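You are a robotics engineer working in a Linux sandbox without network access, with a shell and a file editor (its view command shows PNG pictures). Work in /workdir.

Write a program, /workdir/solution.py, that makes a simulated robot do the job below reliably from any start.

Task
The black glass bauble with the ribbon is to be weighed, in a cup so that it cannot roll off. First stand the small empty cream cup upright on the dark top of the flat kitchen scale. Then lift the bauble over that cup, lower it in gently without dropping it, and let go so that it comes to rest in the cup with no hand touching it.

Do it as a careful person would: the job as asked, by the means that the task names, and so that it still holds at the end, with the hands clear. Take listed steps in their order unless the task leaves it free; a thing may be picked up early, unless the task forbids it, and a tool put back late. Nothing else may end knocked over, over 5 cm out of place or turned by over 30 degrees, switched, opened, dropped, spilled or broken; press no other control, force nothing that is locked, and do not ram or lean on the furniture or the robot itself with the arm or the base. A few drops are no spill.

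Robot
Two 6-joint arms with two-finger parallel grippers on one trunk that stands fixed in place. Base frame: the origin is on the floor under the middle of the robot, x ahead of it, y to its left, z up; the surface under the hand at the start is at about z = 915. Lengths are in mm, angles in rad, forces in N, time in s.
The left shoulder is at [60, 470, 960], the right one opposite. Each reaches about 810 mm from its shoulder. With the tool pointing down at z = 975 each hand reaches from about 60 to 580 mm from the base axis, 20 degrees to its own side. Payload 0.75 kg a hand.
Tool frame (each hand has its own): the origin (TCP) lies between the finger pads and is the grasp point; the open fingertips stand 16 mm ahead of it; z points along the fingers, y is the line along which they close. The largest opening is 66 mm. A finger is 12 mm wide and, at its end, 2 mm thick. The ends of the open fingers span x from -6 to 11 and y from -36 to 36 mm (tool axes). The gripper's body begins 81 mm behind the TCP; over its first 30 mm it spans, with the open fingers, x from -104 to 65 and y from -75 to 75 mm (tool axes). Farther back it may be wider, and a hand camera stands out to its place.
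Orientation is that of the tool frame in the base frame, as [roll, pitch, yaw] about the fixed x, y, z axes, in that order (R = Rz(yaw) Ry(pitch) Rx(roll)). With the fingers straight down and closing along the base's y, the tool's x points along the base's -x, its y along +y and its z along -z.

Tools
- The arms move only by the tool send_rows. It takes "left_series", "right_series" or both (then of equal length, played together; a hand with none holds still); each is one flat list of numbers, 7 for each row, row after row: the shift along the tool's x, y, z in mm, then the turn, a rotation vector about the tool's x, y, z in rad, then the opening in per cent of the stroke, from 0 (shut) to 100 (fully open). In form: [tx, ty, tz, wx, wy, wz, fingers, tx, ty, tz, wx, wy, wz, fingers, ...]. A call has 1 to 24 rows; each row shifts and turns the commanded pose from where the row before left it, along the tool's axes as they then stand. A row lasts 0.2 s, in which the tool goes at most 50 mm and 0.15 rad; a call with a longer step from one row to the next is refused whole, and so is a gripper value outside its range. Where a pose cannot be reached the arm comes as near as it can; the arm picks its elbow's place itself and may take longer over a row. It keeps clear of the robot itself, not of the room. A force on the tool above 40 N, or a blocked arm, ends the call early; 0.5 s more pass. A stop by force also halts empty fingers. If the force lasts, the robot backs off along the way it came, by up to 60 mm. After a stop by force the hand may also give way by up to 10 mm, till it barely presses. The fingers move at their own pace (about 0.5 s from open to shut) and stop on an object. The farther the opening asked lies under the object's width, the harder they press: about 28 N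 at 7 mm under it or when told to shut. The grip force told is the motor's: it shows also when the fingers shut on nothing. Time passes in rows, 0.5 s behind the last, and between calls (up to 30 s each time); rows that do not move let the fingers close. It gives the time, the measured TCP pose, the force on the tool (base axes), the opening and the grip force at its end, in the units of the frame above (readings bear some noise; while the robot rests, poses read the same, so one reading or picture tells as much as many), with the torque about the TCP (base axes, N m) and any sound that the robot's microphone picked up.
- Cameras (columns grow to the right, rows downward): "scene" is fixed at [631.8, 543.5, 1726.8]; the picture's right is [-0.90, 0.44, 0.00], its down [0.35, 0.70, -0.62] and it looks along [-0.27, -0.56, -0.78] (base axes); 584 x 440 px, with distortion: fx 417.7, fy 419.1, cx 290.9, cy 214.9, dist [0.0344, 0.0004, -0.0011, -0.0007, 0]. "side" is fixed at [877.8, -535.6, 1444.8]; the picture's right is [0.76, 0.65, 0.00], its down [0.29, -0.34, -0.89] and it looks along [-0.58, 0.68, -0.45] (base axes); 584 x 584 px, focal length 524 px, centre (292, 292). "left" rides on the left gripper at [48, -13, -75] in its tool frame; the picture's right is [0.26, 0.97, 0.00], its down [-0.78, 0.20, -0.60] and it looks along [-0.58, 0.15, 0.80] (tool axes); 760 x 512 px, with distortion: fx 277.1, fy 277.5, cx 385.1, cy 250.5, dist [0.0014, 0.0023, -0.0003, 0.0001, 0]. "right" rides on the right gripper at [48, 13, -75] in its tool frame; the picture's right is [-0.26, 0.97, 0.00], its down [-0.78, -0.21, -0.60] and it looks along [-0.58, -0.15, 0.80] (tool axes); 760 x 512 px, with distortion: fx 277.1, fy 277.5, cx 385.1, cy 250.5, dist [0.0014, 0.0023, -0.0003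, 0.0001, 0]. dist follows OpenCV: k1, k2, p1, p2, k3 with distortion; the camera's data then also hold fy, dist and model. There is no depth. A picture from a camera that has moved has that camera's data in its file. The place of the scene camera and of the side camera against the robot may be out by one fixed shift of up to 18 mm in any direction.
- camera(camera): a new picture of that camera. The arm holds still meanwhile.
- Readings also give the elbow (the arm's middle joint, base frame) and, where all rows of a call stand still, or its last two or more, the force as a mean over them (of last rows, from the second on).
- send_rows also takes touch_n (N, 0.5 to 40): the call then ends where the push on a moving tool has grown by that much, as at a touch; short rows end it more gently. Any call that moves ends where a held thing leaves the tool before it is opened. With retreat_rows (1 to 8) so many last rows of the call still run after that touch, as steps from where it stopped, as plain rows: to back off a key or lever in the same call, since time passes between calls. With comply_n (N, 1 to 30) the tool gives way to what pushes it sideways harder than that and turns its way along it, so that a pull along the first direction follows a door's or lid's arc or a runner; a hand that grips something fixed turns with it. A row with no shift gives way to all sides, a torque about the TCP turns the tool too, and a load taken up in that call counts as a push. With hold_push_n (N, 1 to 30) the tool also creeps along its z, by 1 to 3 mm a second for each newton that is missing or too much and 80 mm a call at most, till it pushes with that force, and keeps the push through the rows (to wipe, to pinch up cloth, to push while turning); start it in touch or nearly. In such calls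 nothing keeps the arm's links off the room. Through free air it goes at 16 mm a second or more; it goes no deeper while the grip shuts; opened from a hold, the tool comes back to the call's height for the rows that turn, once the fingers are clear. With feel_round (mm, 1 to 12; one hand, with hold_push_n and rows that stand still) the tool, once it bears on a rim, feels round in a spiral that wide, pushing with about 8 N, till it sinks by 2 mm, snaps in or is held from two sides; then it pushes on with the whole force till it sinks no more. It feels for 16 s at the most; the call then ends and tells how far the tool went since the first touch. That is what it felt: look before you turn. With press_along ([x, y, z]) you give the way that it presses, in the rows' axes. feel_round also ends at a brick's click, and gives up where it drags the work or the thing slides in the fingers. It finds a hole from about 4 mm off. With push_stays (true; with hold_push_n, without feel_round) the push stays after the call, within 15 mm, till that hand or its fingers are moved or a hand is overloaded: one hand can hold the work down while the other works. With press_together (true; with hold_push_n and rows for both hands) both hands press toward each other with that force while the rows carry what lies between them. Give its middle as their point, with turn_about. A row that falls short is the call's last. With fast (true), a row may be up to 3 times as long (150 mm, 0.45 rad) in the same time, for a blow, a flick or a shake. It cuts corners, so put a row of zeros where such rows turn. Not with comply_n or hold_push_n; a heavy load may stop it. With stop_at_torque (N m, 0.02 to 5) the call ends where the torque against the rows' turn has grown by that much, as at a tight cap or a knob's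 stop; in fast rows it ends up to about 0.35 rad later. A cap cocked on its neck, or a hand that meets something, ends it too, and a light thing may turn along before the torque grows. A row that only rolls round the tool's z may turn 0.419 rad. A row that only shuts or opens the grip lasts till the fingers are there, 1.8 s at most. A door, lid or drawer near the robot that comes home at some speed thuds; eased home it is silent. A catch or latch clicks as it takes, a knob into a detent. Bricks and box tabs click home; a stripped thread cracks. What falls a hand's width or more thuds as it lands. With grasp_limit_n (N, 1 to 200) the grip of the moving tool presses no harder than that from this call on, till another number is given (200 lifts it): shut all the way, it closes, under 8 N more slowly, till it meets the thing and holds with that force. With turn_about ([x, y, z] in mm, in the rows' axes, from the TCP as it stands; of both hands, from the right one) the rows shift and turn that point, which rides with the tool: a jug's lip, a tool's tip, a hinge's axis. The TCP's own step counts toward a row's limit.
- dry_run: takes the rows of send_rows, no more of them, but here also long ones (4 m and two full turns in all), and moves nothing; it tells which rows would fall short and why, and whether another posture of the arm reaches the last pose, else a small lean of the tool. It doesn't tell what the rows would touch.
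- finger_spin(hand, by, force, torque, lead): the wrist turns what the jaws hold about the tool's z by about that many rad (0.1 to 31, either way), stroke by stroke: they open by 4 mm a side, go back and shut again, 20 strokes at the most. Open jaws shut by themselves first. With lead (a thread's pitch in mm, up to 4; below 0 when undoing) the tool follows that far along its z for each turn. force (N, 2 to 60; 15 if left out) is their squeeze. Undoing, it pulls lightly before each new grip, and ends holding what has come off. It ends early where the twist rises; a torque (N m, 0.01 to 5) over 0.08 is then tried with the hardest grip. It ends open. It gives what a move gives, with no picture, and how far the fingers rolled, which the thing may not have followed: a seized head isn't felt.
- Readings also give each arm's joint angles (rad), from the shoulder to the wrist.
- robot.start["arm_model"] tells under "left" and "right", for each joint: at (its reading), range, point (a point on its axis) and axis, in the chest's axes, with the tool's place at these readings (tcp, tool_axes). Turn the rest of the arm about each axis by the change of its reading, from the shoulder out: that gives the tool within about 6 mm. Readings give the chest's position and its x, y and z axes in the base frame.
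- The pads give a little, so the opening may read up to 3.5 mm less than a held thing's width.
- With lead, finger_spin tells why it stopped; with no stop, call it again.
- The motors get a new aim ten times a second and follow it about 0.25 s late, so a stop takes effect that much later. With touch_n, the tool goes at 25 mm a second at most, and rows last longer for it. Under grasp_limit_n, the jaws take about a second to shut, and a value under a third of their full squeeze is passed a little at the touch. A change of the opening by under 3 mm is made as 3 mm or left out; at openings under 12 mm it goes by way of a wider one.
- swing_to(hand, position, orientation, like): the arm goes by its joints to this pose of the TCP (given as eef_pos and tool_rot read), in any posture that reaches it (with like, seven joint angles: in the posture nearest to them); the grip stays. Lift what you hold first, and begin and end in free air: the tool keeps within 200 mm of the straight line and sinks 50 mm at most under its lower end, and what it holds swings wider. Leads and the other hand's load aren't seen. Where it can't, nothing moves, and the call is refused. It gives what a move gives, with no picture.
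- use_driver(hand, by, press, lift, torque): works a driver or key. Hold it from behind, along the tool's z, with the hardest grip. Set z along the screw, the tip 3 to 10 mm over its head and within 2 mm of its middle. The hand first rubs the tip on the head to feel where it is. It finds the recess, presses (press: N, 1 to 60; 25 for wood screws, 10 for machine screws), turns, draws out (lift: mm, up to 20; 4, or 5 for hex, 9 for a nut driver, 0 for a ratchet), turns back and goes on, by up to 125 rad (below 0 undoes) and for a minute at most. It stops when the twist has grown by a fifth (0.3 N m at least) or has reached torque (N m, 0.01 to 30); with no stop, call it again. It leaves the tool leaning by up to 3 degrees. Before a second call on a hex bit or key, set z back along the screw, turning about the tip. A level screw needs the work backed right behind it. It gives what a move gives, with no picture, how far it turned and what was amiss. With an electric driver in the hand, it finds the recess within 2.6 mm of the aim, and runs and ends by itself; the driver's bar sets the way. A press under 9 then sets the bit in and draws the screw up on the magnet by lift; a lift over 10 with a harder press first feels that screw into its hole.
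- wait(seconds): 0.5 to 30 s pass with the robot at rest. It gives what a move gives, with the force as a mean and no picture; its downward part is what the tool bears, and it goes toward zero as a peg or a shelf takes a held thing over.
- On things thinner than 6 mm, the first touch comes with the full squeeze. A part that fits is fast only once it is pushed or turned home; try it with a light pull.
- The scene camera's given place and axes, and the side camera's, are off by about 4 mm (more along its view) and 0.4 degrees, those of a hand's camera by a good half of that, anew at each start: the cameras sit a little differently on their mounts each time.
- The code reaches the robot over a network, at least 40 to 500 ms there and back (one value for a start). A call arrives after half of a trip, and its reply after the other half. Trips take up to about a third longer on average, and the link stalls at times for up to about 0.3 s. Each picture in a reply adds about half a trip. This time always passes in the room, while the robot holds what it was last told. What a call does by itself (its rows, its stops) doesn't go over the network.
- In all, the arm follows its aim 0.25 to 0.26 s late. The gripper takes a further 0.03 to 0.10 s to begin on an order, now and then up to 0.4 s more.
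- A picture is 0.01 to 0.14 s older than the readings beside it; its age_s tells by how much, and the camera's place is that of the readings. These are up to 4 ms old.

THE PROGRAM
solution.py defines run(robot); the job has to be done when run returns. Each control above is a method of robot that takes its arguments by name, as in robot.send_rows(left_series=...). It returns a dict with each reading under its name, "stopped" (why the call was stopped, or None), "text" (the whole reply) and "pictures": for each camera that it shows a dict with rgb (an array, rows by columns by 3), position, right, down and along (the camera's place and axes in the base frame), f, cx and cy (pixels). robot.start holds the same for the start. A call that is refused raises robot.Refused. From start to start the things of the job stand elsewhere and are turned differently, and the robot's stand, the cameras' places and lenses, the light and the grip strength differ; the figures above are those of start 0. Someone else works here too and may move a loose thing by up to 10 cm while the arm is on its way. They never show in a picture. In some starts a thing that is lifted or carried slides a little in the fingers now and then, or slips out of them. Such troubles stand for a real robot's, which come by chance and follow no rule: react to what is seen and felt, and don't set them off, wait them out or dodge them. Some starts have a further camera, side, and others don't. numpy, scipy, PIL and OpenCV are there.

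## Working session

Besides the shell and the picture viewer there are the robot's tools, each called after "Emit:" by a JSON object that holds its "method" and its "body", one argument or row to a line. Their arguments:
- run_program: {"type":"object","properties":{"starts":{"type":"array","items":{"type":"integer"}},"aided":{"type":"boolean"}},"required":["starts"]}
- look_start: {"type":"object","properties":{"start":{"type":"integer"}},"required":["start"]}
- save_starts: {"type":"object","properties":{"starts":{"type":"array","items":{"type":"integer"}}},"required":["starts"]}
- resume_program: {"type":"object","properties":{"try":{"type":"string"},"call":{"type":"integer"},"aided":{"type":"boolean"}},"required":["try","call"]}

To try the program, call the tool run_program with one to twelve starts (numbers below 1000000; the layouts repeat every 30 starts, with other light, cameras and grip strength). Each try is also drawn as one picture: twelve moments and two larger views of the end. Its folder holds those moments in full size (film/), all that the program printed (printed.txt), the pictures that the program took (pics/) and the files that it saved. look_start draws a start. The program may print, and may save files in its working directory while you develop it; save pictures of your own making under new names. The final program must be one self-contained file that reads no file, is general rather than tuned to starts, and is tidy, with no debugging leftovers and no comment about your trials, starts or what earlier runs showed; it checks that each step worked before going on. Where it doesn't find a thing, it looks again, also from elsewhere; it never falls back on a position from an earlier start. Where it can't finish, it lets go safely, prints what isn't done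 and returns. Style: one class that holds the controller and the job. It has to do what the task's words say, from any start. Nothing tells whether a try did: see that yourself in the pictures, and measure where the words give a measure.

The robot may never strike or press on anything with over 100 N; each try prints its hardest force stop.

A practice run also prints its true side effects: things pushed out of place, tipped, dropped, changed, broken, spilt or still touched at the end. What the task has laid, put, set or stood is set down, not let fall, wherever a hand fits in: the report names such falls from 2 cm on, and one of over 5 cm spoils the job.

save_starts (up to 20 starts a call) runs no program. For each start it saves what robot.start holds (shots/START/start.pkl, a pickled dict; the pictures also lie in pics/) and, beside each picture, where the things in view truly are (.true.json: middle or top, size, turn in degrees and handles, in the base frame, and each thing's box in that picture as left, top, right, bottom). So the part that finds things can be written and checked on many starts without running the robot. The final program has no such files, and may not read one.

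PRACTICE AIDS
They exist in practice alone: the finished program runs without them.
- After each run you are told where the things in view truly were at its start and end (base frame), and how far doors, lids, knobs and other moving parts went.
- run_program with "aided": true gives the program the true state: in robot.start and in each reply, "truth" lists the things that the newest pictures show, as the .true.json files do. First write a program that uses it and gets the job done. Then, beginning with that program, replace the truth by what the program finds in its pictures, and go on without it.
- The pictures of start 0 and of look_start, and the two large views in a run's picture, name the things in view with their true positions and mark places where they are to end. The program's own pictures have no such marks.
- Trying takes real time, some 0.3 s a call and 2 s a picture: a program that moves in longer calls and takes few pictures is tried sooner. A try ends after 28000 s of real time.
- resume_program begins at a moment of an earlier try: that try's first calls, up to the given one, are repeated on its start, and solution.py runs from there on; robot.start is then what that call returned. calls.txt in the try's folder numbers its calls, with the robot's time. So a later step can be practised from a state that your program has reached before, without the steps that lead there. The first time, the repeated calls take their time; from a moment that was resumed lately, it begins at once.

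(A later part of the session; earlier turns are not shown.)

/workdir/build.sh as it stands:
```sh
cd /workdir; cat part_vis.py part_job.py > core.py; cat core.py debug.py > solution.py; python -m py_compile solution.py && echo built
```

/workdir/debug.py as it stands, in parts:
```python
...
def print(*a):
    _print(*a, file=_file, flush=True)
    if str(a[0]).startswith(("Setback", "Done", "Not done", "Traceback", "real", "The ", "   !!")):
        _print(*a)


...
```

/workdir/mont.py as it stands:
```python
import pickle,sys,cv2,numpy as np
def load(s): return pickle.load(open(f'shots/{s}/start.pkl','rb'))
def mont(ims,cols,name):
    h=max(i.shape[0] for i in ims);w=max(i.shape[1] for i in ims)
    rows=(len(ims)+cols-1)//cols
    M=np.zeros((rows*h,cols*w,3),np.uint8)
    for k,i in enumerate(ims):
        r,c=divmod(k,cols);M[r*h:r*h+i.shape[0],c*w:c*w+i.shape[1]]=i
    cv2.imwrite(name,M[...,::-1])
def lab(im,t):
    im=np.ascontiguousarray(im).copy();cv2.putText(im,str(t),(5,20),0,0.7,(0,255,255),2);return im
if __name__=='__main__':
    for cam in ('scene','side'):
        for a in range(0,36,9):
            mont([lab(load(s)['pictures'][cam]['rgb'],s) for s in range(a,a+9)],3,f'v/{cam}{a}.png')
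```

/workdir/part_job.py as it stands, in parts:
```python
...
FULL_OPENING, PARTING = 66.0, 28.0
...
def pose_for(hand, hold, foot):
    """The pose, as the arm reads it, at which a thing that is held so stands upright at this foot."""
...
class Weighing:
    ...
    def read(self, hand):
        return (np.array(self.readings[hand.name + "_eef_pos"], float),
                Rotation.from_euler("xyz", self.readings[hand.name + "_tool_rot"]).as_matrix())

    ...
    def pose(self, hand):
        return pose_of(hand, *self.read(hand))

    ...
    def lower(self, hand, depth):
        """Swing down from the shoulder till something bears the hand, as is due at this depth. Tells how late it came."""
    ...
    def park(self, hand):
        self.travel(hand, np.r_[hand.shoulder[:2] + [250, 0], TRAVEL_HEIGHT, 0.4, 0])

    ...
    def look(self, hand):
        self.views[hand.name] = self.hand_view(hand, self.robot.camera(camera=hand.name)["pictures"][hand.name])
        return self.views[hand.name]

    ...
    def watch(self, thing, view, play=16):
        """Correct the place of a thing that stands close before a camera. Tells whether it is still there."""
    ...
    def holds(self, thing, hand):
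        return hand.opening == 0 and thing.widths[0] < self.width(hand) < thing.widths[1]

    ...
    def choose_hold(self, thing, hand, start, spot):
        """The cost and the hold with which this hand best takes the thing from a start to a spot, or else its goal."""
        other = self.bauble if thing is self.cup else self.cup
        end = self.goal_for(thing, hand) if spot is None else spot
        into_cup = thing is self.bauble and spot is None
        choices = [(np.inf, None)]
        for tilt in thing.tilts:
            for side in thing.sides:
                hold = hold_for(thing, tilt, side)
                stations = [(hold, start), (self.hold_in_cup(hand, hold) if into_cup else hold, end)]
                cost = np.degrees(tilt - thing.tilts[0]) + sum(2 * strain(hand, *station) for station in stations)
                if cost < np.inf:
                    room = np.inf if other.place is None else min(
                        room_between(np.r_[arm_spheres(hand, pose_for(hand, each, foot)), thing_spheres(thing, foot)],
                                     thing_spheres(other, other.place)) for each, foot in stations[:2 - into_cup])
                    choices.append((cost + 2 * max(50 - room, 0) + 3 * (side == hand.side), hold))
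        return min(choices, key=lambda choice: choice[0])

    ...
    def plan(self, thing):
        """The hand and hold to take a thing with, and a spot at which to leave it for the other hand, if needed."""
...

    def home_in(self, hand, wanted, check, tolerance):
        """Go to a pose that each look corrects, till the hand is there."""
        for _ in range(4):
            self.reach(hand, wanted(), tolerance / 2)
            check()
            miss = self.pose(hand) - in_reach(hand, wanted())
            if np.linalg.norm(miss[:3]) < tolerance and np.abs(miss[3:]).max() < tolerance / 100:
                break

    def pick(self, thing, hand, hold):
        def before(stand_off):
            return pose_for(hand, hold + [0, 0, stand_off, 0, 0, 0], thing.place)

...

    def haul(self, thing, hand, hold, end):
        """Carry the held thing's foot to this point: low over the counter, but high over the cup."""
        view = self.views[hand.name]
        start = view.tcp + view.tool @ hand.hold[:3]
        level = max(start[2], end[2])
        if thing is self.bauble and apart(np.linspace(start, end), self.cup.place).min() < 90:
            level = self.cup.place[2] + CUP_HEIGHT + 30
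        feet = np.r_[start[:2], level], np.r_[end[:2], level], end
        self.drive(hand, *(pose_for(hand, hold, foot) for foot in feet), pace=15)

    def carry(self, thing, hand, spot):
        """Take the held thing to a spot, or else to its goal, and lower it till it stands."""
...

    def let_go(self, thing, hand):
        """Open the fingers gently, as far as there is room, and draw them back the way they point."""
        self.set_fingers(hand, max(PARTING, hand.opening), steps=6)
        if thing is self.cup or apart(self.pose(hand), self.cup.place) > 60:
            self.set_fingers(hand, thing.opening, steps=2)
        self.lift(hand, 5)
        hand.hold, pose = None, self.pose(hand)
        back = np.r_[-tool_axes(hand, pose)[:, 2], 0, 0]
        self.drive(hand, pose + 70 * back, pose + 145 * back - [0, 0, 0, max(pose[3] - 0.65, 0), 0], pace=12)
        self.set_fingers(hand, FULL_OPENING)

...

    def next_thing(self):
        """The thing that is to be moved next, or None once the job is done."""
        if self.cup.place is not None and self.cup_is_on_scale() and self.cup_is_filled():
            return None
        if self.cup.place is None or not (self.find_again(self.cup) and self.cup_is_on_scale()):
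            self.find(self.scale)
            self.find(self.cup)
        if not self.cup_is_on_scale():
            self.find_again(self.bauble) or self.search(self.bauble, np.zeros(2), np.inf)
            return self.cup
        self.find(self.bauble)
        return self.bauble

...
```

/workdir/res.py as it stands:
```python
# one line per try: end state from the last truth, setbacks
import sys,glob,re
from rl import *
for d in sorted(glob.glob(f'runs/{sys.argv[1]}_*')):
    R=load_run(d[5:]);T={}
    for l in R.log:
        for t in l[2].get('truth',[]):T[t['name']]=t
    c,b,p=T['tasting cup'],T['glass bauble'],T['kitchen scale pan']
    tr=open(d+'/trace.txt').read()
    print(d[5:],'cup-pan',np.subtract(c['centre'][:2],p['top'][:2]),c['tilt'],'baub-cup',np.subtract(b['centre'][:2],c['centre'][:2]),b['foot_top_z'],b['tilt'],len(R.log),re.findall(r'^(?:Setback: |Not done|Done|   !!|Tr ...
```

```bash
cd /workdir && sed -n 1,75p runs/016_start70/trace.txt | cut -c1-200; OMP_NUM_THREADS=1 python res.py 016 | cut -c1-200
```

```text
  0 calibrate [(array([ 1.51,  0.71, -1.69]), array([-0.26,  4.18,  0.23])), (array([0., 0., 0.]), array([-3.59, -1.22,  1.82]))] ['scene', 'left']
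  0 search scale r inf True [599.4   34.04 915.     0.01   1.     0.  ]
  0 search cup r inf True [ 583.43 -233.74  915.      0.      0.      1.  ]
  0 search bauble r inf True [537.12 254.08 915.     0.     0.     1.  ]
  0 plan cup right hold [ 49.43 -36.7   39.28  -0.77  -0.    -0.64] tilt 50 spot [430. 100. 915.]
  6 look r  tcp [ 470.5 -232.7 1068.6] lag [-1  7  2  0  1] shift [ 1.7 20.8 -6.5] tw [ 0.8  0.9 -6.2] t/r [51.  0.] F [0. 2. 8.] w 43.9 0.1
  6 watch cup True [ 584.94 -232.56  915.02] q 0.21->0.70 by [1.5 1.2 0. ] true [ 585. -244.  915.    0.]
  9 look r  tcp [ 529.4 -215.5 1012.7] lag [ 2  3 21 -1  2] shift [ 0.7 22.7 -6.3] tw [ 0.1  0.8 -6.6] t/r [51.  7.] F [-12.  -8.  -2.] w 43.9 0.1
  9 watch cup True [ 585.54 -233.54  914.86] q 0.45->0.64 by [ 0.6 -1.  -0.1] true [ 585. -244.  915.    0.]
 17 look r  tcp [ 569.9 -197.4  979.8] lag [ 0 39 10 13  0] shift [-1.7 25.4 -5.7] tw [ 0.   0.9 -6.6] t/r [51.  7.] F [ 3. -0. -5.] w 43.9 0.1
 17 watch cup True [ 584.51 -232.38  915.09] q 0.15->0.39 by [-1.   1.2  0.1] true [ 585. -244.  915.    0.]
 19 look r UNPLACED tcp [ 571.3 -197.2  982.5] lag [ 0 37 10  1  3] shift [-1.7 25.4 -5.7] tw [ 0.   0.9 -6.6] t/r [52.  7.] F [10.  4. -0.] w 5.3 25.0
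 19 watch_held hold [ 52.35 -36.51  39.85  -0.77   0.    -0.64] foot [ 585.3 -230.7  916.6] axis [-0.01 -0.01  1.  ] q 0.23->0.40 by [-1.1  1.1 -1. ] true [ 585. -243.  915.    1.]
 21 lift 30 z 1018.3 lag 48
 22 look r  tcp [ 568.7 -198.1 1012. ] lag [ 0 48  9  9  4] shift [-1.5 25.5 -5.4] tw [-0.   0.9 -6.6] t/r [55.  7.] F [ 7.  6. -6.] w 5.3 25.0
 22 watch_held hold [ 52.35 -36.51  39.85  -0.77   0.    -0.64] foot [ 585.5 -230.   945.9] axis [-0.05 -0.03  1.  ] q 0.33->0.34 by [-0.1 -0.  -0. ] true [ 584. -243.  943.    3.]
 26 look l  tcp [ 301.9  470.8 1159.8] lag [ 2  2 -1  5  0] shift [ 1.4  0.8 -2.1] tw [-0.2 -3.6 -2.9] t/r [-1. -0.] F [-0. -1. -1.] w 66.0 0.0
 27 look r  tcp [ 344.9   21.5 1039.7] lag [-6  7 19 -4 -1] shift [-2.5 16.9 -8.5] tw [ 0.4  1.  -6.4] t/r [53.  7.] F [ -8. -15.  -7.] w 5.3 25.0
 27 watch_held hold [ 52.35 -36.51  39.85  -0.77   0.    -0.64] foot [375.4   1.5 973.9] axis [-0.01 -0.02  1.  ] q 0.31->0.32 by [-0.1  0.1 -0.3] true [373.  -7. 973.   1.]
 27 lift -23.0 z 1048.5 lag 7
 36 look l  tcp [ 301.8  470.7 1159.8] lag [ 2  1 -1  4  0] shift [ 1.4  0.8 -2.1] tw [-0.2 -3.6 -2.9] t/r [-1. -0.] F [ 0.  0. -0.] w 66.0 0.0
 37 look r  tcp [ 399.   120.9 1003.4] lag [ 0 24 16 -1  3] shift [-4.6 16.6 -8.3] tw [ 0.8  0.9 -6.2] t/r [54.  7.] F [ -8. -14.  -7.] w 5.3 24.8
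 37 watch_held hold [ 52.35 -36.51  39.85  -0.77   0.    -0.64] foot [429.9 101.4 937.6] axis [-0.02 -0.03  1.  ] q 0.31->0.32 by [-0.1  0.1 -0.2] true [428.  93. 936.   2.]
 42 lower 23.1 late -1.4 cup [428.  93. 936.   2.] bauble [538. 250. 915.   0.] z 990.5 lag 4
 49 lift 5 z 994.9 lag 52
 53 look l  tcp [ 301.9  470.8 1159.8] lag [ 2  1 -1  4  0] shift [ 1.4  0.9 -2.1] tw [-0.2 -3.6 -2.9] t/r [-1. -0.] F [-0. -1. -0.] w 66.0 0.1
 54 look r  tcp [ 347.4   17.3 1075.4] lag [-1 42 15 -4 -3] shift [ 3.  13.4 -8.6] tw [ 2.9  0.8 -5. ] t/r [37.  7.] F [ 2.  2. -8.] w 65.8 0.0
 54 find_again cup True [427.57 100.3  915.     0.     0.     1.  ] [('scene', 1.16), ('left', -1.18), ('right', 0.72)]
 54 find_again scale True [599.4   34.04 915.     0.01   1.     0.  ] [('scene', 0.8), ('left', -1.65), ('right', 0.53)]
 54 find_again cup True [427.57 100.3  915.     0.     0.     1.  ] [('scene', 1.16), ('left', -1.18), ('right', 0.72)]
 54 find_again bauble True [537.12 254.08 915.     0.     0.     1.  ] [('scene', 1.1), ('left', -1.67), ('right', 1.28)]
 54 plan cup right hold [49.43 36.7  39.28 -0.77 -0.   -0.64] tilt 50 spot None
 57 look r  tcp [ 380.6   -5.8 1073.5] lag [ 2 27 13 -3  3] shift [-0.7 17.1 -8.2] tw [ 1.1  1.  -6.1] t/r [51.  8.] F [ 8. 13.  4.] w 43.7 0.1
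 57 watch cup True [429.5  102.14 914.78] q 0.29->0.71 by [ 1.9  1.8 -0.2] true [428.  94. 915.   0.]
 61 look r  tcp [ 431.1   45.5 1011.1] lag [ 1  5  6 -3 -1] shift [-3.4 17.6 -7.5] tw [ 0.8  1.  -6.2] t/r [51.  7.] F [2. 3. 7.] w 43.7 0.1
 61 watch cup True [429.12 101.7  915.05] q 0.50->0.52 by [-0.4 -0.4  0.1] true [428.  94. 915.   0.]
 69 look r UNPLACED tcp [460.3  81.  979.5] lag [ 1 48 14  2 -4] shift [-3.4 17.6 -7.5] tw [ 0.8  1.  -6.2] t/r [51.  7.] F [10. 12. -3.] w 43.7 0.0
 69 watch cup False [429.12 101.7  915.05] q 0.15->0.32 by [ 1.  -0.5  0.4] true [428.  94. 915.   0.]
 70 lift 5 z 992.9 lag 50
Setback: the cup is not where it was.
 74 look l  tcp [ 301.9  470.9 1159.8] lag [ 2  2 -1  4  0] shift [ 1.5  1.  -2.1] tw [-0.2 -3.6 -2.9] t/r [-1. -0.] F [ 0. -1.  0.] w 66.0 0.0
 75 look r  tcp [ 395.7  -18.1 1076.3] lag [ 0 35 15  3  1] shift [ 3.  13.8 -8. ] tw [ 2.9  0.7 -5. ] t/r [37.  7.] F [-1. -1. -8.] w 65.8 0.1
 75 find_again cup True [427.98 100.26 915.05   0.     0.     1.  ] [('scene', 0.78), ('left', -1.19), ('right', 0.67)]
 75 find_again scale True [599.4   34.04 915.     0.01   1.     0.  ] [('scene', 0.8), ('left', -1.65), ('right', 0.56)]
 75 find_again cup True [427.98 100.26 915.05   0.     0.     1.  ] [('scene', 0.78), ('left', -1.19), ('right', 0.67)]
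 75 find_again bauble True [537.12 254.08 915.     0.     0.     1.  ] [('scene', 1.08), ('left', -1.67), ('right', 1.2)]
 75 plan cup right hold [49.43 36.7  39.28 -0.77 -0.   -0.64] tilt 50 spot None
 77 look r  tcp [ 395.8  -18.1 1079.2] lag [ 0 30 13  2  1] shift [ 3.  13.9 -8. ] tw [ 2.9  0.7 -5. ] t/r [37.  7.] F [ 8. 12.  5.] w 43.7 0.1
 77 watch cup True [428.88 101.55 915.07] q 0.23->0.70 by [0.9 1.3 0.1] true [428.  94. 915.   0.]
 79 look r  tcp [ 424.7   47.4 1011.5] lag [-2  4  2 10  1] shift [-3.2 17.3 -7.6] tw [ 0.9  0.9 -6.2] t/r [50.  7.] F [2. 2. 7.] w 43.7 0.0
 79 watch cup True [429.45 101.8  915.3 ] q 0.50->0.56 by [0.6 0.2 0.3] true [428.  94. 915.   0.]
 82 look r  tcp [ 431.4   47.3 1011.6] lag [ 3  6 24  0 -3] shift [-3.1 17.5 -7.7] tw [ 0.9  1.  -6.2] t/r [51.  7.] F [-12. -14.  -4.] w 43.7 0.0
 82 watch cup True [428.96 101.57 914.88] q 0.46->0.49 by [-0.5 -0.2 -0.1] true [428.  94. 915.   0.]
 84 look r UNPLACED tcp [460.5  80.7 977.2] lag [ 3  4 21  2  0] shift [-3.1 17.5 -7.7] tw [ 0.9  1.  -6.2] t/r [51.  7.] F [-13. -17.  -2.] w 43.7 0.0
 84 watch cup False [428.96 101.57 914.88] q 0.16->0.27 by [ 1.1 -0.5 -0.3] true [428.  94. 915.   0.]
 88 lift 5 z 993.3 lag 48
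Setback: the cup is not where it was.
 92 look l  tcp [ 301.9  470.4 1159.9] lag [ 1  2 -1  4  0] shift [ 1.3  0.5 -2. ] tw [-0.3 -3.6 -2.9] t/r [-1. -0.] F [-0.  0.  1.] w 66.0 0.2
 93 look r  tcp [ 396.8  -16.1 1076. ] lag [ 0 36 11  4  1] shift [ 2.7 13.9 -8.3] tw [ 2.9  0.7 -5. ] t/r [37.  7.] F [-2. -3. -8.] w 65.8 0.1
 93 find_again cup True [427.99 101.07 914.88   0.     0.     1.  ] [('scene', 0.86), ('left', -1.19), ('right', 0.86)]
 93 find_again scale True [599.4   34.04 915.     0.01   1.     0.  ] [('scene', 0.82), ('left', -1.65), ('right', 0.53)]
 93 find_again cup True [427.99 101.07 914.88   0.     0.     1.  ] [('scene', 0.86), ('left', -1.19), ('right', 0.86)]
 93 find_again bauble True [537.12 254.08 915.     0.     0.     1.  ] [('scene', 0.97), ('left', -1.67), ('right', 1.18)]
 93 plan cup right hold [49.43 36.7  39.28 -0.77 -0.   -0.64] tilt 50 spot None
 95 look r  tcp [ 397.   -15.3 1079.2] lag [ 1 35  4  2  3] shift [ 2.8 13.9 -8.1] tw [ 2.9  0.7 -5. ] t/r [38.  7.] F [12. 15.  6.] w 43.7 0.0
 95 watch cup True [428.96 101.77 914.95] q 0.42->0.71 by [ 1.   0.7 -0. ] true [428.  94. 915.   0.]
 97 look r  tcp [ 424.5   48.4 1012.1] lag [-1  5 -2 14 -1] shift [-3.2 17.7 -7.8] tw [ 1.   1.  -6.2] t/r [50.  7.] F [1. 4. 6.] w 43.7 0.1
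 97 watch cup True [429.35 101.96 915.1 ] q 0.50->0.52 by [0.4 0.2 0.1] true [428.  94. 915.   0.]
101 look r  tcp [ 432.6   47.1 1018.2] lag [ 1  6 17  2  3] shift [-3.  18.  -7.6] tw [ 0.9  0.9 -6.2] t/r [51.  7.] F [ -9. -12.  -3.] w 43.7 0.0
101 watch cup True [429.39 101.94 915.03] q 0.46->0.46 by [ 0. -0.  0.] true [428.  94. 915.   0.]
109 look r UNPLACED tcp [460.8  81.4 980.2] lag [ 2 38  9 12  3] shift [-3.  18.  -7.6] tw [ 0.9  0.9 -6.2] t/r [51.  7.] F [-3. -4. -6.] w 43.7 0.1
109 watch cup False [429.39 101.94 915.03] q 0.27->0.32 by [ 0.2 -0.4  0.4] true [428.  94. 915.   0.]
111 lift 5 z 993.2 lag 51
Setback: the cup is not where it was.
115 look l  tcp [ 301.9  470.7 1159.8] lag [ 1  2 -1  4  0] shift [ 1.3  0.8 -2.1] tw [-0.2 -3.6 -2.9] t/r [-1. -0.] F [-0.  0.  0.] w 66.0 0.0
016_start65 cup-pan [-12.  16.] 0 baub-cup [-2.  3.] [937.0, 1118.0] 0 118 ['the cup is not where it was.', ': the bauble rests in the cup on the sca']
016_start66 cup-pan [ 3. -4.] 0 baub-cup [ 29. -22.] [927.0, 1113.0] 27 112 [': the bauble rests in the cup on the sca']
016_start67 cup-pan [-9. 13.] 0 baub-cup [ 23. -28.] [924.0, 1100.0] 39 115 ['the cup is not where it was.', ': the bauble rests in the cup on the sca']
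016_start68 cup-pan [ 3. -1.] 0 baub-cup [ 33. -14.] [925.0, 1115.0] 27 105 [': the bauble rests in the cup on the sca']
016_start69 cup-pan [5. 0.] 0 baub-cup [ 15. -33.] [928.0, 1112.0] 27 99 [': the bauble rests in the cup on the sca']
016_start70 cup-pan [-172.   84.] 0 baub-cup [110. 156.] [915.0, 1096.0] 0 237 ['the cup is not where it was.', 'the cup is not where it was.', 'the cup is not where it was.', 'the cup is not where it
016_start71 cup-pan [0. 3.] 0 baub-cup [ 23. -28.] [924.0, 1113.0] 29 113 ['the cup is not where it was.', ': the bauble rests in the cup on the sca']
016_start72 cup-pan [-12.  18.] 0 baub-cup [ 21. -29.] [927.0, 1112.0] 28 97 [': the bauble rests in the cup on the sca']
016_start73 cup-pan [-13.   8.] 0 baub-cup [ 27. -25.] [926.0, 1114.0] 27 104 [': the bauble rests in the cup on the sca']
016_start74 cup-pan [-14. -18.] 0 baub-cup [ 26. -24.] [927.0, 1097.0] 40 155 [': the bauble rests in the cup on the sca']
```

```bash
cd /workdir && OMP_NUM_THREADS=1 python rl.py 016_start70:17,22,61,69 && grep -h "watch cup" runs/01[3456]_*/trace.txt | grep -o "watch cup [A-Za-z]* .*->[0-9.]*" | sed 's/\[.*->/ /' | awk '{printf "%s %.2f\n",$3,int($4*20)/20}' | sort | uniq -c
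```

```text
      5 False 0.15
     13 False 0.20
     14 False 0.25
      5 False 0.30
      1 True 0.30
      5 True 0.35
     11 True 0.40
     15 True 0.45
     34 True 0.50
     27 True 0.55
     44 True 0.60
     51 True 0.65
     21 True 0.70
      6 True 0.75
```

View /workdir/v/a.png

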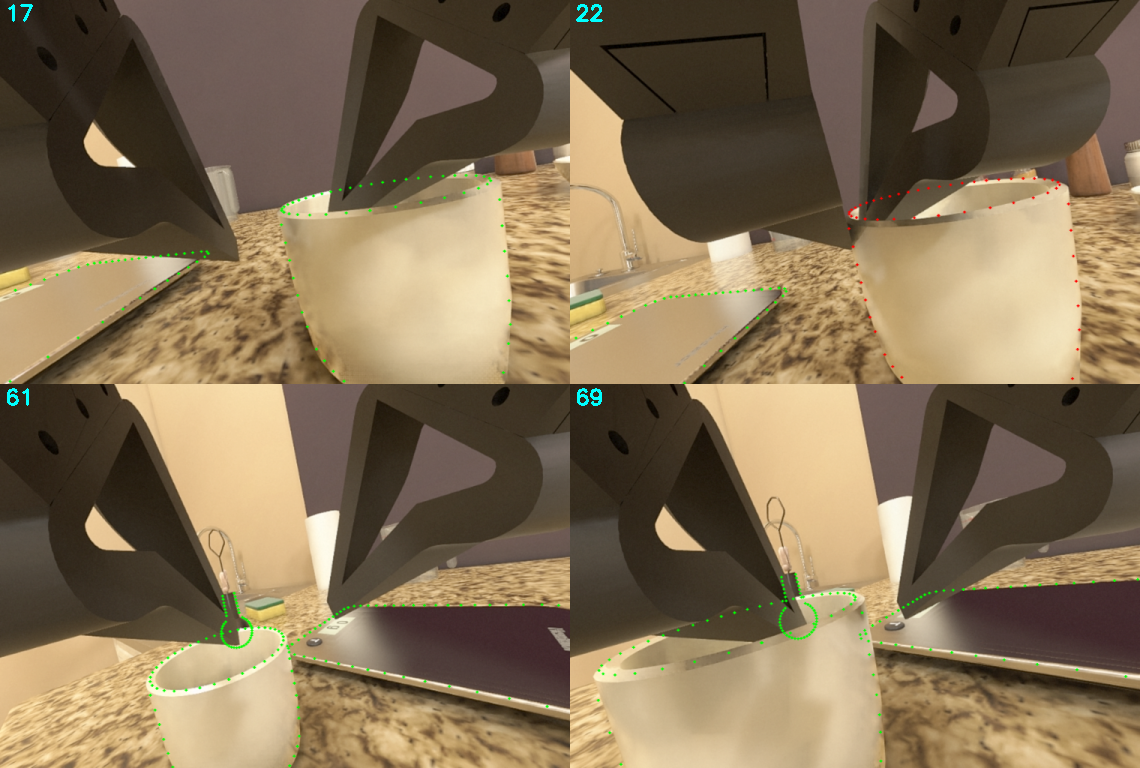

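```bash
cd /workdir && cat > t27.py <<'EOF'
import re,glob,sys,numpy as np,collections
D=collections.defaultdict(list)
for f in sorted(sum((glob.glob(f'runs/{p}_*/trace.txt') for p in sys.argv[1:]),[])):
    tcp={};held=False
    for l in open(f):
        m=re.match(r'\s*(\d+) look (\w) (\w*) tcp \[(.*?)\]',l)
        if m:tcp[m[2]]=np.array(m[4].split(),float)
        m=re.match(r'\s*(\d+) watch (\w+) (\w+) \[(.*?)\] q (\S+)->(\S+) by \[(.*?)\] true \[(.*?)\]',l)
        if m:
            p=np.array(m[4].split(),float);t=np.array(m[8].split(),float)
            d=min(np.linalg.norm(x-p-[0,0,58]) for x in tcp.values())
            stage='final' if d<(52 if m[2]=='cup' else 20) else 'mid' if d<100 else 'far'
            D[m[2],stage,np.linalg.norm(p[:2]-t[:2])<28].append((float(m[6]),f[5:-10],int(m[1])))
for k in sorted(D):
    v=sorted(D[k]);print(k,len(v),'median',v[len(v)//2][0],v[:7] if k[2] else v[-5:])
EOF
python t27.py 013 014 015 016
```

```text
('bauble', 'far', np.True_) 54 median 0.82 [(0.7, '015_start65', 66), (0.72, '016_start65', 58), (0.75, '014_start53', 44), (0.75, '014_start55', 94), (0.76, '016_start71', 58), (0.77, '015_start65', 386), (0.77, '015_start65', 443)]
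('bauble', 'final', np.True_) 74 median 0.79 [(0.7, '015_start65', 398), (0.72, '013_start48', 59), (0.72, '015_start65', 283), (0.73, '013_start43', 76), (0.74, '014_start52', 54), (0.74, '015_start65', 342), (0.74, '015_start65', 344)]
('bauble', 'mid', np.True_) 68 median 0.77 [(0.64, '015_start65', 225), (0.64, '015_start65', 449), (0.67, '015_start65', 174), (0.69, '014_start58', 67), (0.69, '016_start65', 61), (0.69, '016_start69', 51), (0.7, '015_start65', 331)]
('cup', 'far', np.True_) 104 median 0.61 [(0.16, '015_start65', 415), (0.18, '015_start65', 141), (0.18, '015_start65', 474), (0.2, '014_start57', 373), (0.21, '015_start65', 410), (0.22, '015_start65', 192), (0.23, '015_start65', 87)]
('cup', 'final', np.True_) 64 median 0.53 [(0.25, '016_start70', 164), (0.27, '016_start70', 84), (0.27, '016_start70', 208), (0.28, '016_start70', 185), (0.29, '016_start70', 128), (0.31, '016_start70', 226), (0.32, '016_start70', 69)]
('cup', 'mid', np.False_) 11 median 0.24 [(0.25, '014_start59', 11), (0.25, '015_start65', 10), (0.25, '016_start71', 7), (0.29, '014_start57', 9), (0.3, '013_start51', 8)]
('cup', 'mid', np.True_) 73 median 0.63 [(0.46, '016_start70', 101), (0.46, '016_start70', 201), (0.47, '016_start70', 223), (0.49, '016_start70', 82), (0.49, '016_start70', 182), (0.5, '013_start50', 7), (0.5, '016_start70', 160)]
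```

```bash
cd /workdir && awk '$1>=362 && $1<=378' runs/014_start57/trace.txt | cut -c1-200; python - <<'EOF'
s=open('/workdir/part_job.py').read()
print(s[s.index("    def home_in"):s.index("    def haul")])
print(s[s.index("    def let_go"):s.index("    def next_thing")])
EOF
```

```text
365 look r  tcp [ 441.4 -305.9 1104. ] lag [ 1 21 19 -3  4] shift [ -0.7 -16.4  10.4] tw [ 2.5 -2.4 -9.1] t/r [37. 13.] F [ 4.  2. -4.] w 65.6 0.1
365 search cup r 140 False [ 510.23 -227.66  916.2     0.      0.      1.  ]
365 find_again cup False [ 510.23 -227.66  916.2     0.      0.      1.  ] [('scene', -0.67), ('right', -0.56)]
365 find_again scale True [559.18 -69.15 915.    -0.01   1.     0.  ] [('scene', 0.47), ('right', 0.26)]
365 search cup r 140 False [ 510.23 -227.66  916.2     0.      0.      1.  ]
365 find_again cup False [ 510.23 -227.66  916.2     0.      0.      1.  ] [('scene', -0.67), ('right', -0.56)]
365 search cup r inf False [ 510.23 -227.66  916.2     0.      0.      1.  ]
369 look l  tcp [ 294.   404.8 1184.8] lag [ 5 -7 15 -1 -3] shift [-0.3  2.8  8.9] tw [-2.3  0.4 -0.7] t/r [18. -0.] F [ -7.   4. -10.] w 65.9 0.2
369 search cup r inf True [ 526.9  -224.43  915.      0.      0.      1.  ]
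369 find_again bauble True [406.39  37.55 915.     0.     0.     1.  ] [('scene', 0.98), ('left', 0.01)]
369 plan cup right hold [42.28 36.7  46.43 -0.64 -0.   -0.77] tilt 40 spot None
373 look r  tcp [ 452.5 -290.7 1095.3] lag [ 3  0 -1  9  6] shift [ -0.8 -14.5  10.2] tw [ 2.3 -2.4 -9.2] t/r [38. 13.] F [-2. -1.  4.] w 43.5 0.0
373 watch cup False [ 526.9  -224.43  915.  ] q 0.05->0.20 by [-4.   2.6  0.7] true [ 514. -205.  912.   12.]
373 search cup r 140 False [ 526.9  -224.43  915.      0.      0.      1.  ]
373 find_again cup False [ 526.9  -224.43  915.      0.      0.      1.  ] [('right', 0.12)]
    def home_in(self, hand, wanted, check, tolerance):
        """Go to a pose that each look corrects, till the hand is there."""
        for _ in range(4):
            self.reach(hand, wanted(), tolerance / 2)
            check()
            miss = self.pose(hand) - in_reach(hand, wanted())
            if np.linalg.norm(miss[:3]) < tolerance and np.abs(miss[3:]).max() < tolerance / 100:
                break

    def pick(self, thing, hand, hold):
        def before(stand_off):
            return pose_for(hand, hold + [0, 0, stand_off, 0, 0, 0], thing.place)

        def check():
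            if not self.watch(thing, self.look(hand)):
                raise Setback(f"the {thing.name} is not where it was")

        self.travel(hand, before(145))
        self.set_fingers(hand, thing.opening)
        view, expected = self.look(hand), thing.place
        self.views = {hand.name: view}
        there = self.watch(thing, view) or self.find_again(thing) and self.watch(thing, view, 25)
        if not there or np.linalg.norm(thing.place - expected) > 45:
            raise Setback(f"the {thing.name} is not where it was")
        for stand_off, tolerance in ((58, 7), (0, 4)):
            self.home_in(hand, lambda: before(stand_off), check, tolerance)
        view = self.views[hand.name]
        hand.hold = np.r_[(thing.place[:3] - view.tcp) @ view.tool, UP @ view.tool]
        self.set_fingers(hand, 0, steps=6, grasp_limit_n=thing.squeeze)
        self.watch_held(thing, hand, self.look(hand))
        self.lift(hand, 30)


    def let_go(self, thing, hand):
        """Open the fingers gently, as far as there is room, and draw them back the way they point."""
        self.set_fingers(hand, max(PARTING, hand.opening), steps=6)
        if thing is self.cup or apart(self.pose(hand), self.cup.place) > 60:
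            self.set_fingers(hand, thing.opening, steps=2)
        self.lift(hand, 5)
        hand.hold, pose = None, self.pose(hand)
        back = np.r_[-tool_axes(hand, pose)[:, 2], 0, 0]
        self.drive(hand, pose + 70 * back, pose + 145 * back - [0, 0, 0, max(pose[3] - 0.65, 0), 0], pace=12)
        self.set_fingers(hand, FULL_OPENING)

    def move(self, thing):
        """Bring a thing to its goal, or to a spot on the way. If that fails twice, put it back."""
        hand, hold, spot = self.plan(thing)
        for other in self.hands:
            if other is not hand:
                self.park(other)
        try:
            self.pick(thing, hand, hold)
            for destination in (spot, spot, thing.place[:3]):
                try:
                    return self.carry(thing, hand, destination)
                except Setback as setback:
                    print(f"Setback: {setback}.")
                    if not self.holds(thing, hand):
                        return
            self.lower(hand, self.pose(hand)[2] - pose_for(hand, hand.hold, thing.place)[2])
        finally:
            self.let_go(thing, hand)
```

```bash
cd /workdir && python - <<'EOF'
s=open('part_job.py').read()
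def rep(a,b,n=1):
    global s
    assert s.count(a)==n,(s.count(a),a)
    s=s.replace(a,b)
rep('''        for stand_off, tolerance in ((58, 7), (0, 4)):
            self.home_in(hand, lambda: before(stand_off), check, tolerance)
''','''        self.home_in(hand, lambda: before(58), check, 7)
        self.home_in(hand, lambda: before(0), lambda: self.watch(thing, self.look(hand)), 4)
''')
rep('''                    choices.append((cost + 2 * max(50 - room, 0) + 3 * (side == hand.side), hold))
''','''                    cost += 20 * thing.failed_holds.count((hand.name, *hold))
                    choices.append((cost + 2 * max(50 - room, 0) + 3 * (side == hand.side), hold))
''')
rep('''            self.lower(hand, self.pose(hand)[2] - pose_for(hand, hand.hold, thing.place)[2])
        finally:
''','''            self.lower(hand, self.pose(hand)[2] - pose_for(hand, hand.hold, thing.place)[2])
        finally:
''')
open('part_job.py','w').write(s)
EOF
grep -n "opening=44\|opening=FULL" part_job.py
```

```text
151:            opening=44, widths=(3, 13), squeeze=200)
156:            opening=FULL_OPENING, widths=(10, 24), squeeze=15)
```

```bash
cd /workdir && python - <<'EOF'
s=open('part_job.py').read()
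def rep(a,b,n=1):
    global s
    assert s.count(a)==n,(s.count(a),a)
    s=s.replace(a,b)
a=s.index("    def move(self, thing):");b=s.index("    def next_thing")
s=s[:a]+'''    def put_back(self, thing, hand):
        """Set a held thing down where it came from, or else where it is."""
        try:
            self.carry(thing, hand, thing.place[:3])
        except Setback:
            if self.holds(thing, hand):
                self.lower(hand, self.pose(hand)[2] - pose_for(hand, hand.hold, thing.place)[2])

    def move(self, thing):
        """Bring a thing to its goal, or to a spot on the way. If that fails twice, put it back."""
        hand, hold, spot = self.plan(thing)
        for other in self.hands:
            if other is not hand:
                self.park(other)
        try:
            self.pick(thing, hand, hold)
            try:
                self.carry(thing, hand, spot)
            except Setback as setback:
                print(f"Setback: {setback}.")
                self.carry(thing, hand, spot)
        except Setback:
            thing.failed_holds.append((hand.name, *hold))
            if self.holds(thing, hand):
                self.put_back(thing, hand)
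            raise
        finally:
            self.let_go(thing, hand)

'''+s[b:]
rep("opening=44, widths=(3, 13), squeeze=200)","opening=44, widths=(3, 13), squeeze=200, failed_holds=[])")
rep("opening=FULL_OPENING, widths=(10, 24), squeeze=15)","opening=FULL_OPENING, widths=(10, 24), squeeze=15, failed_holds=[])")
open('part_job.py','w').write(s)
EOF
sh build.sh
```

```text
built
```

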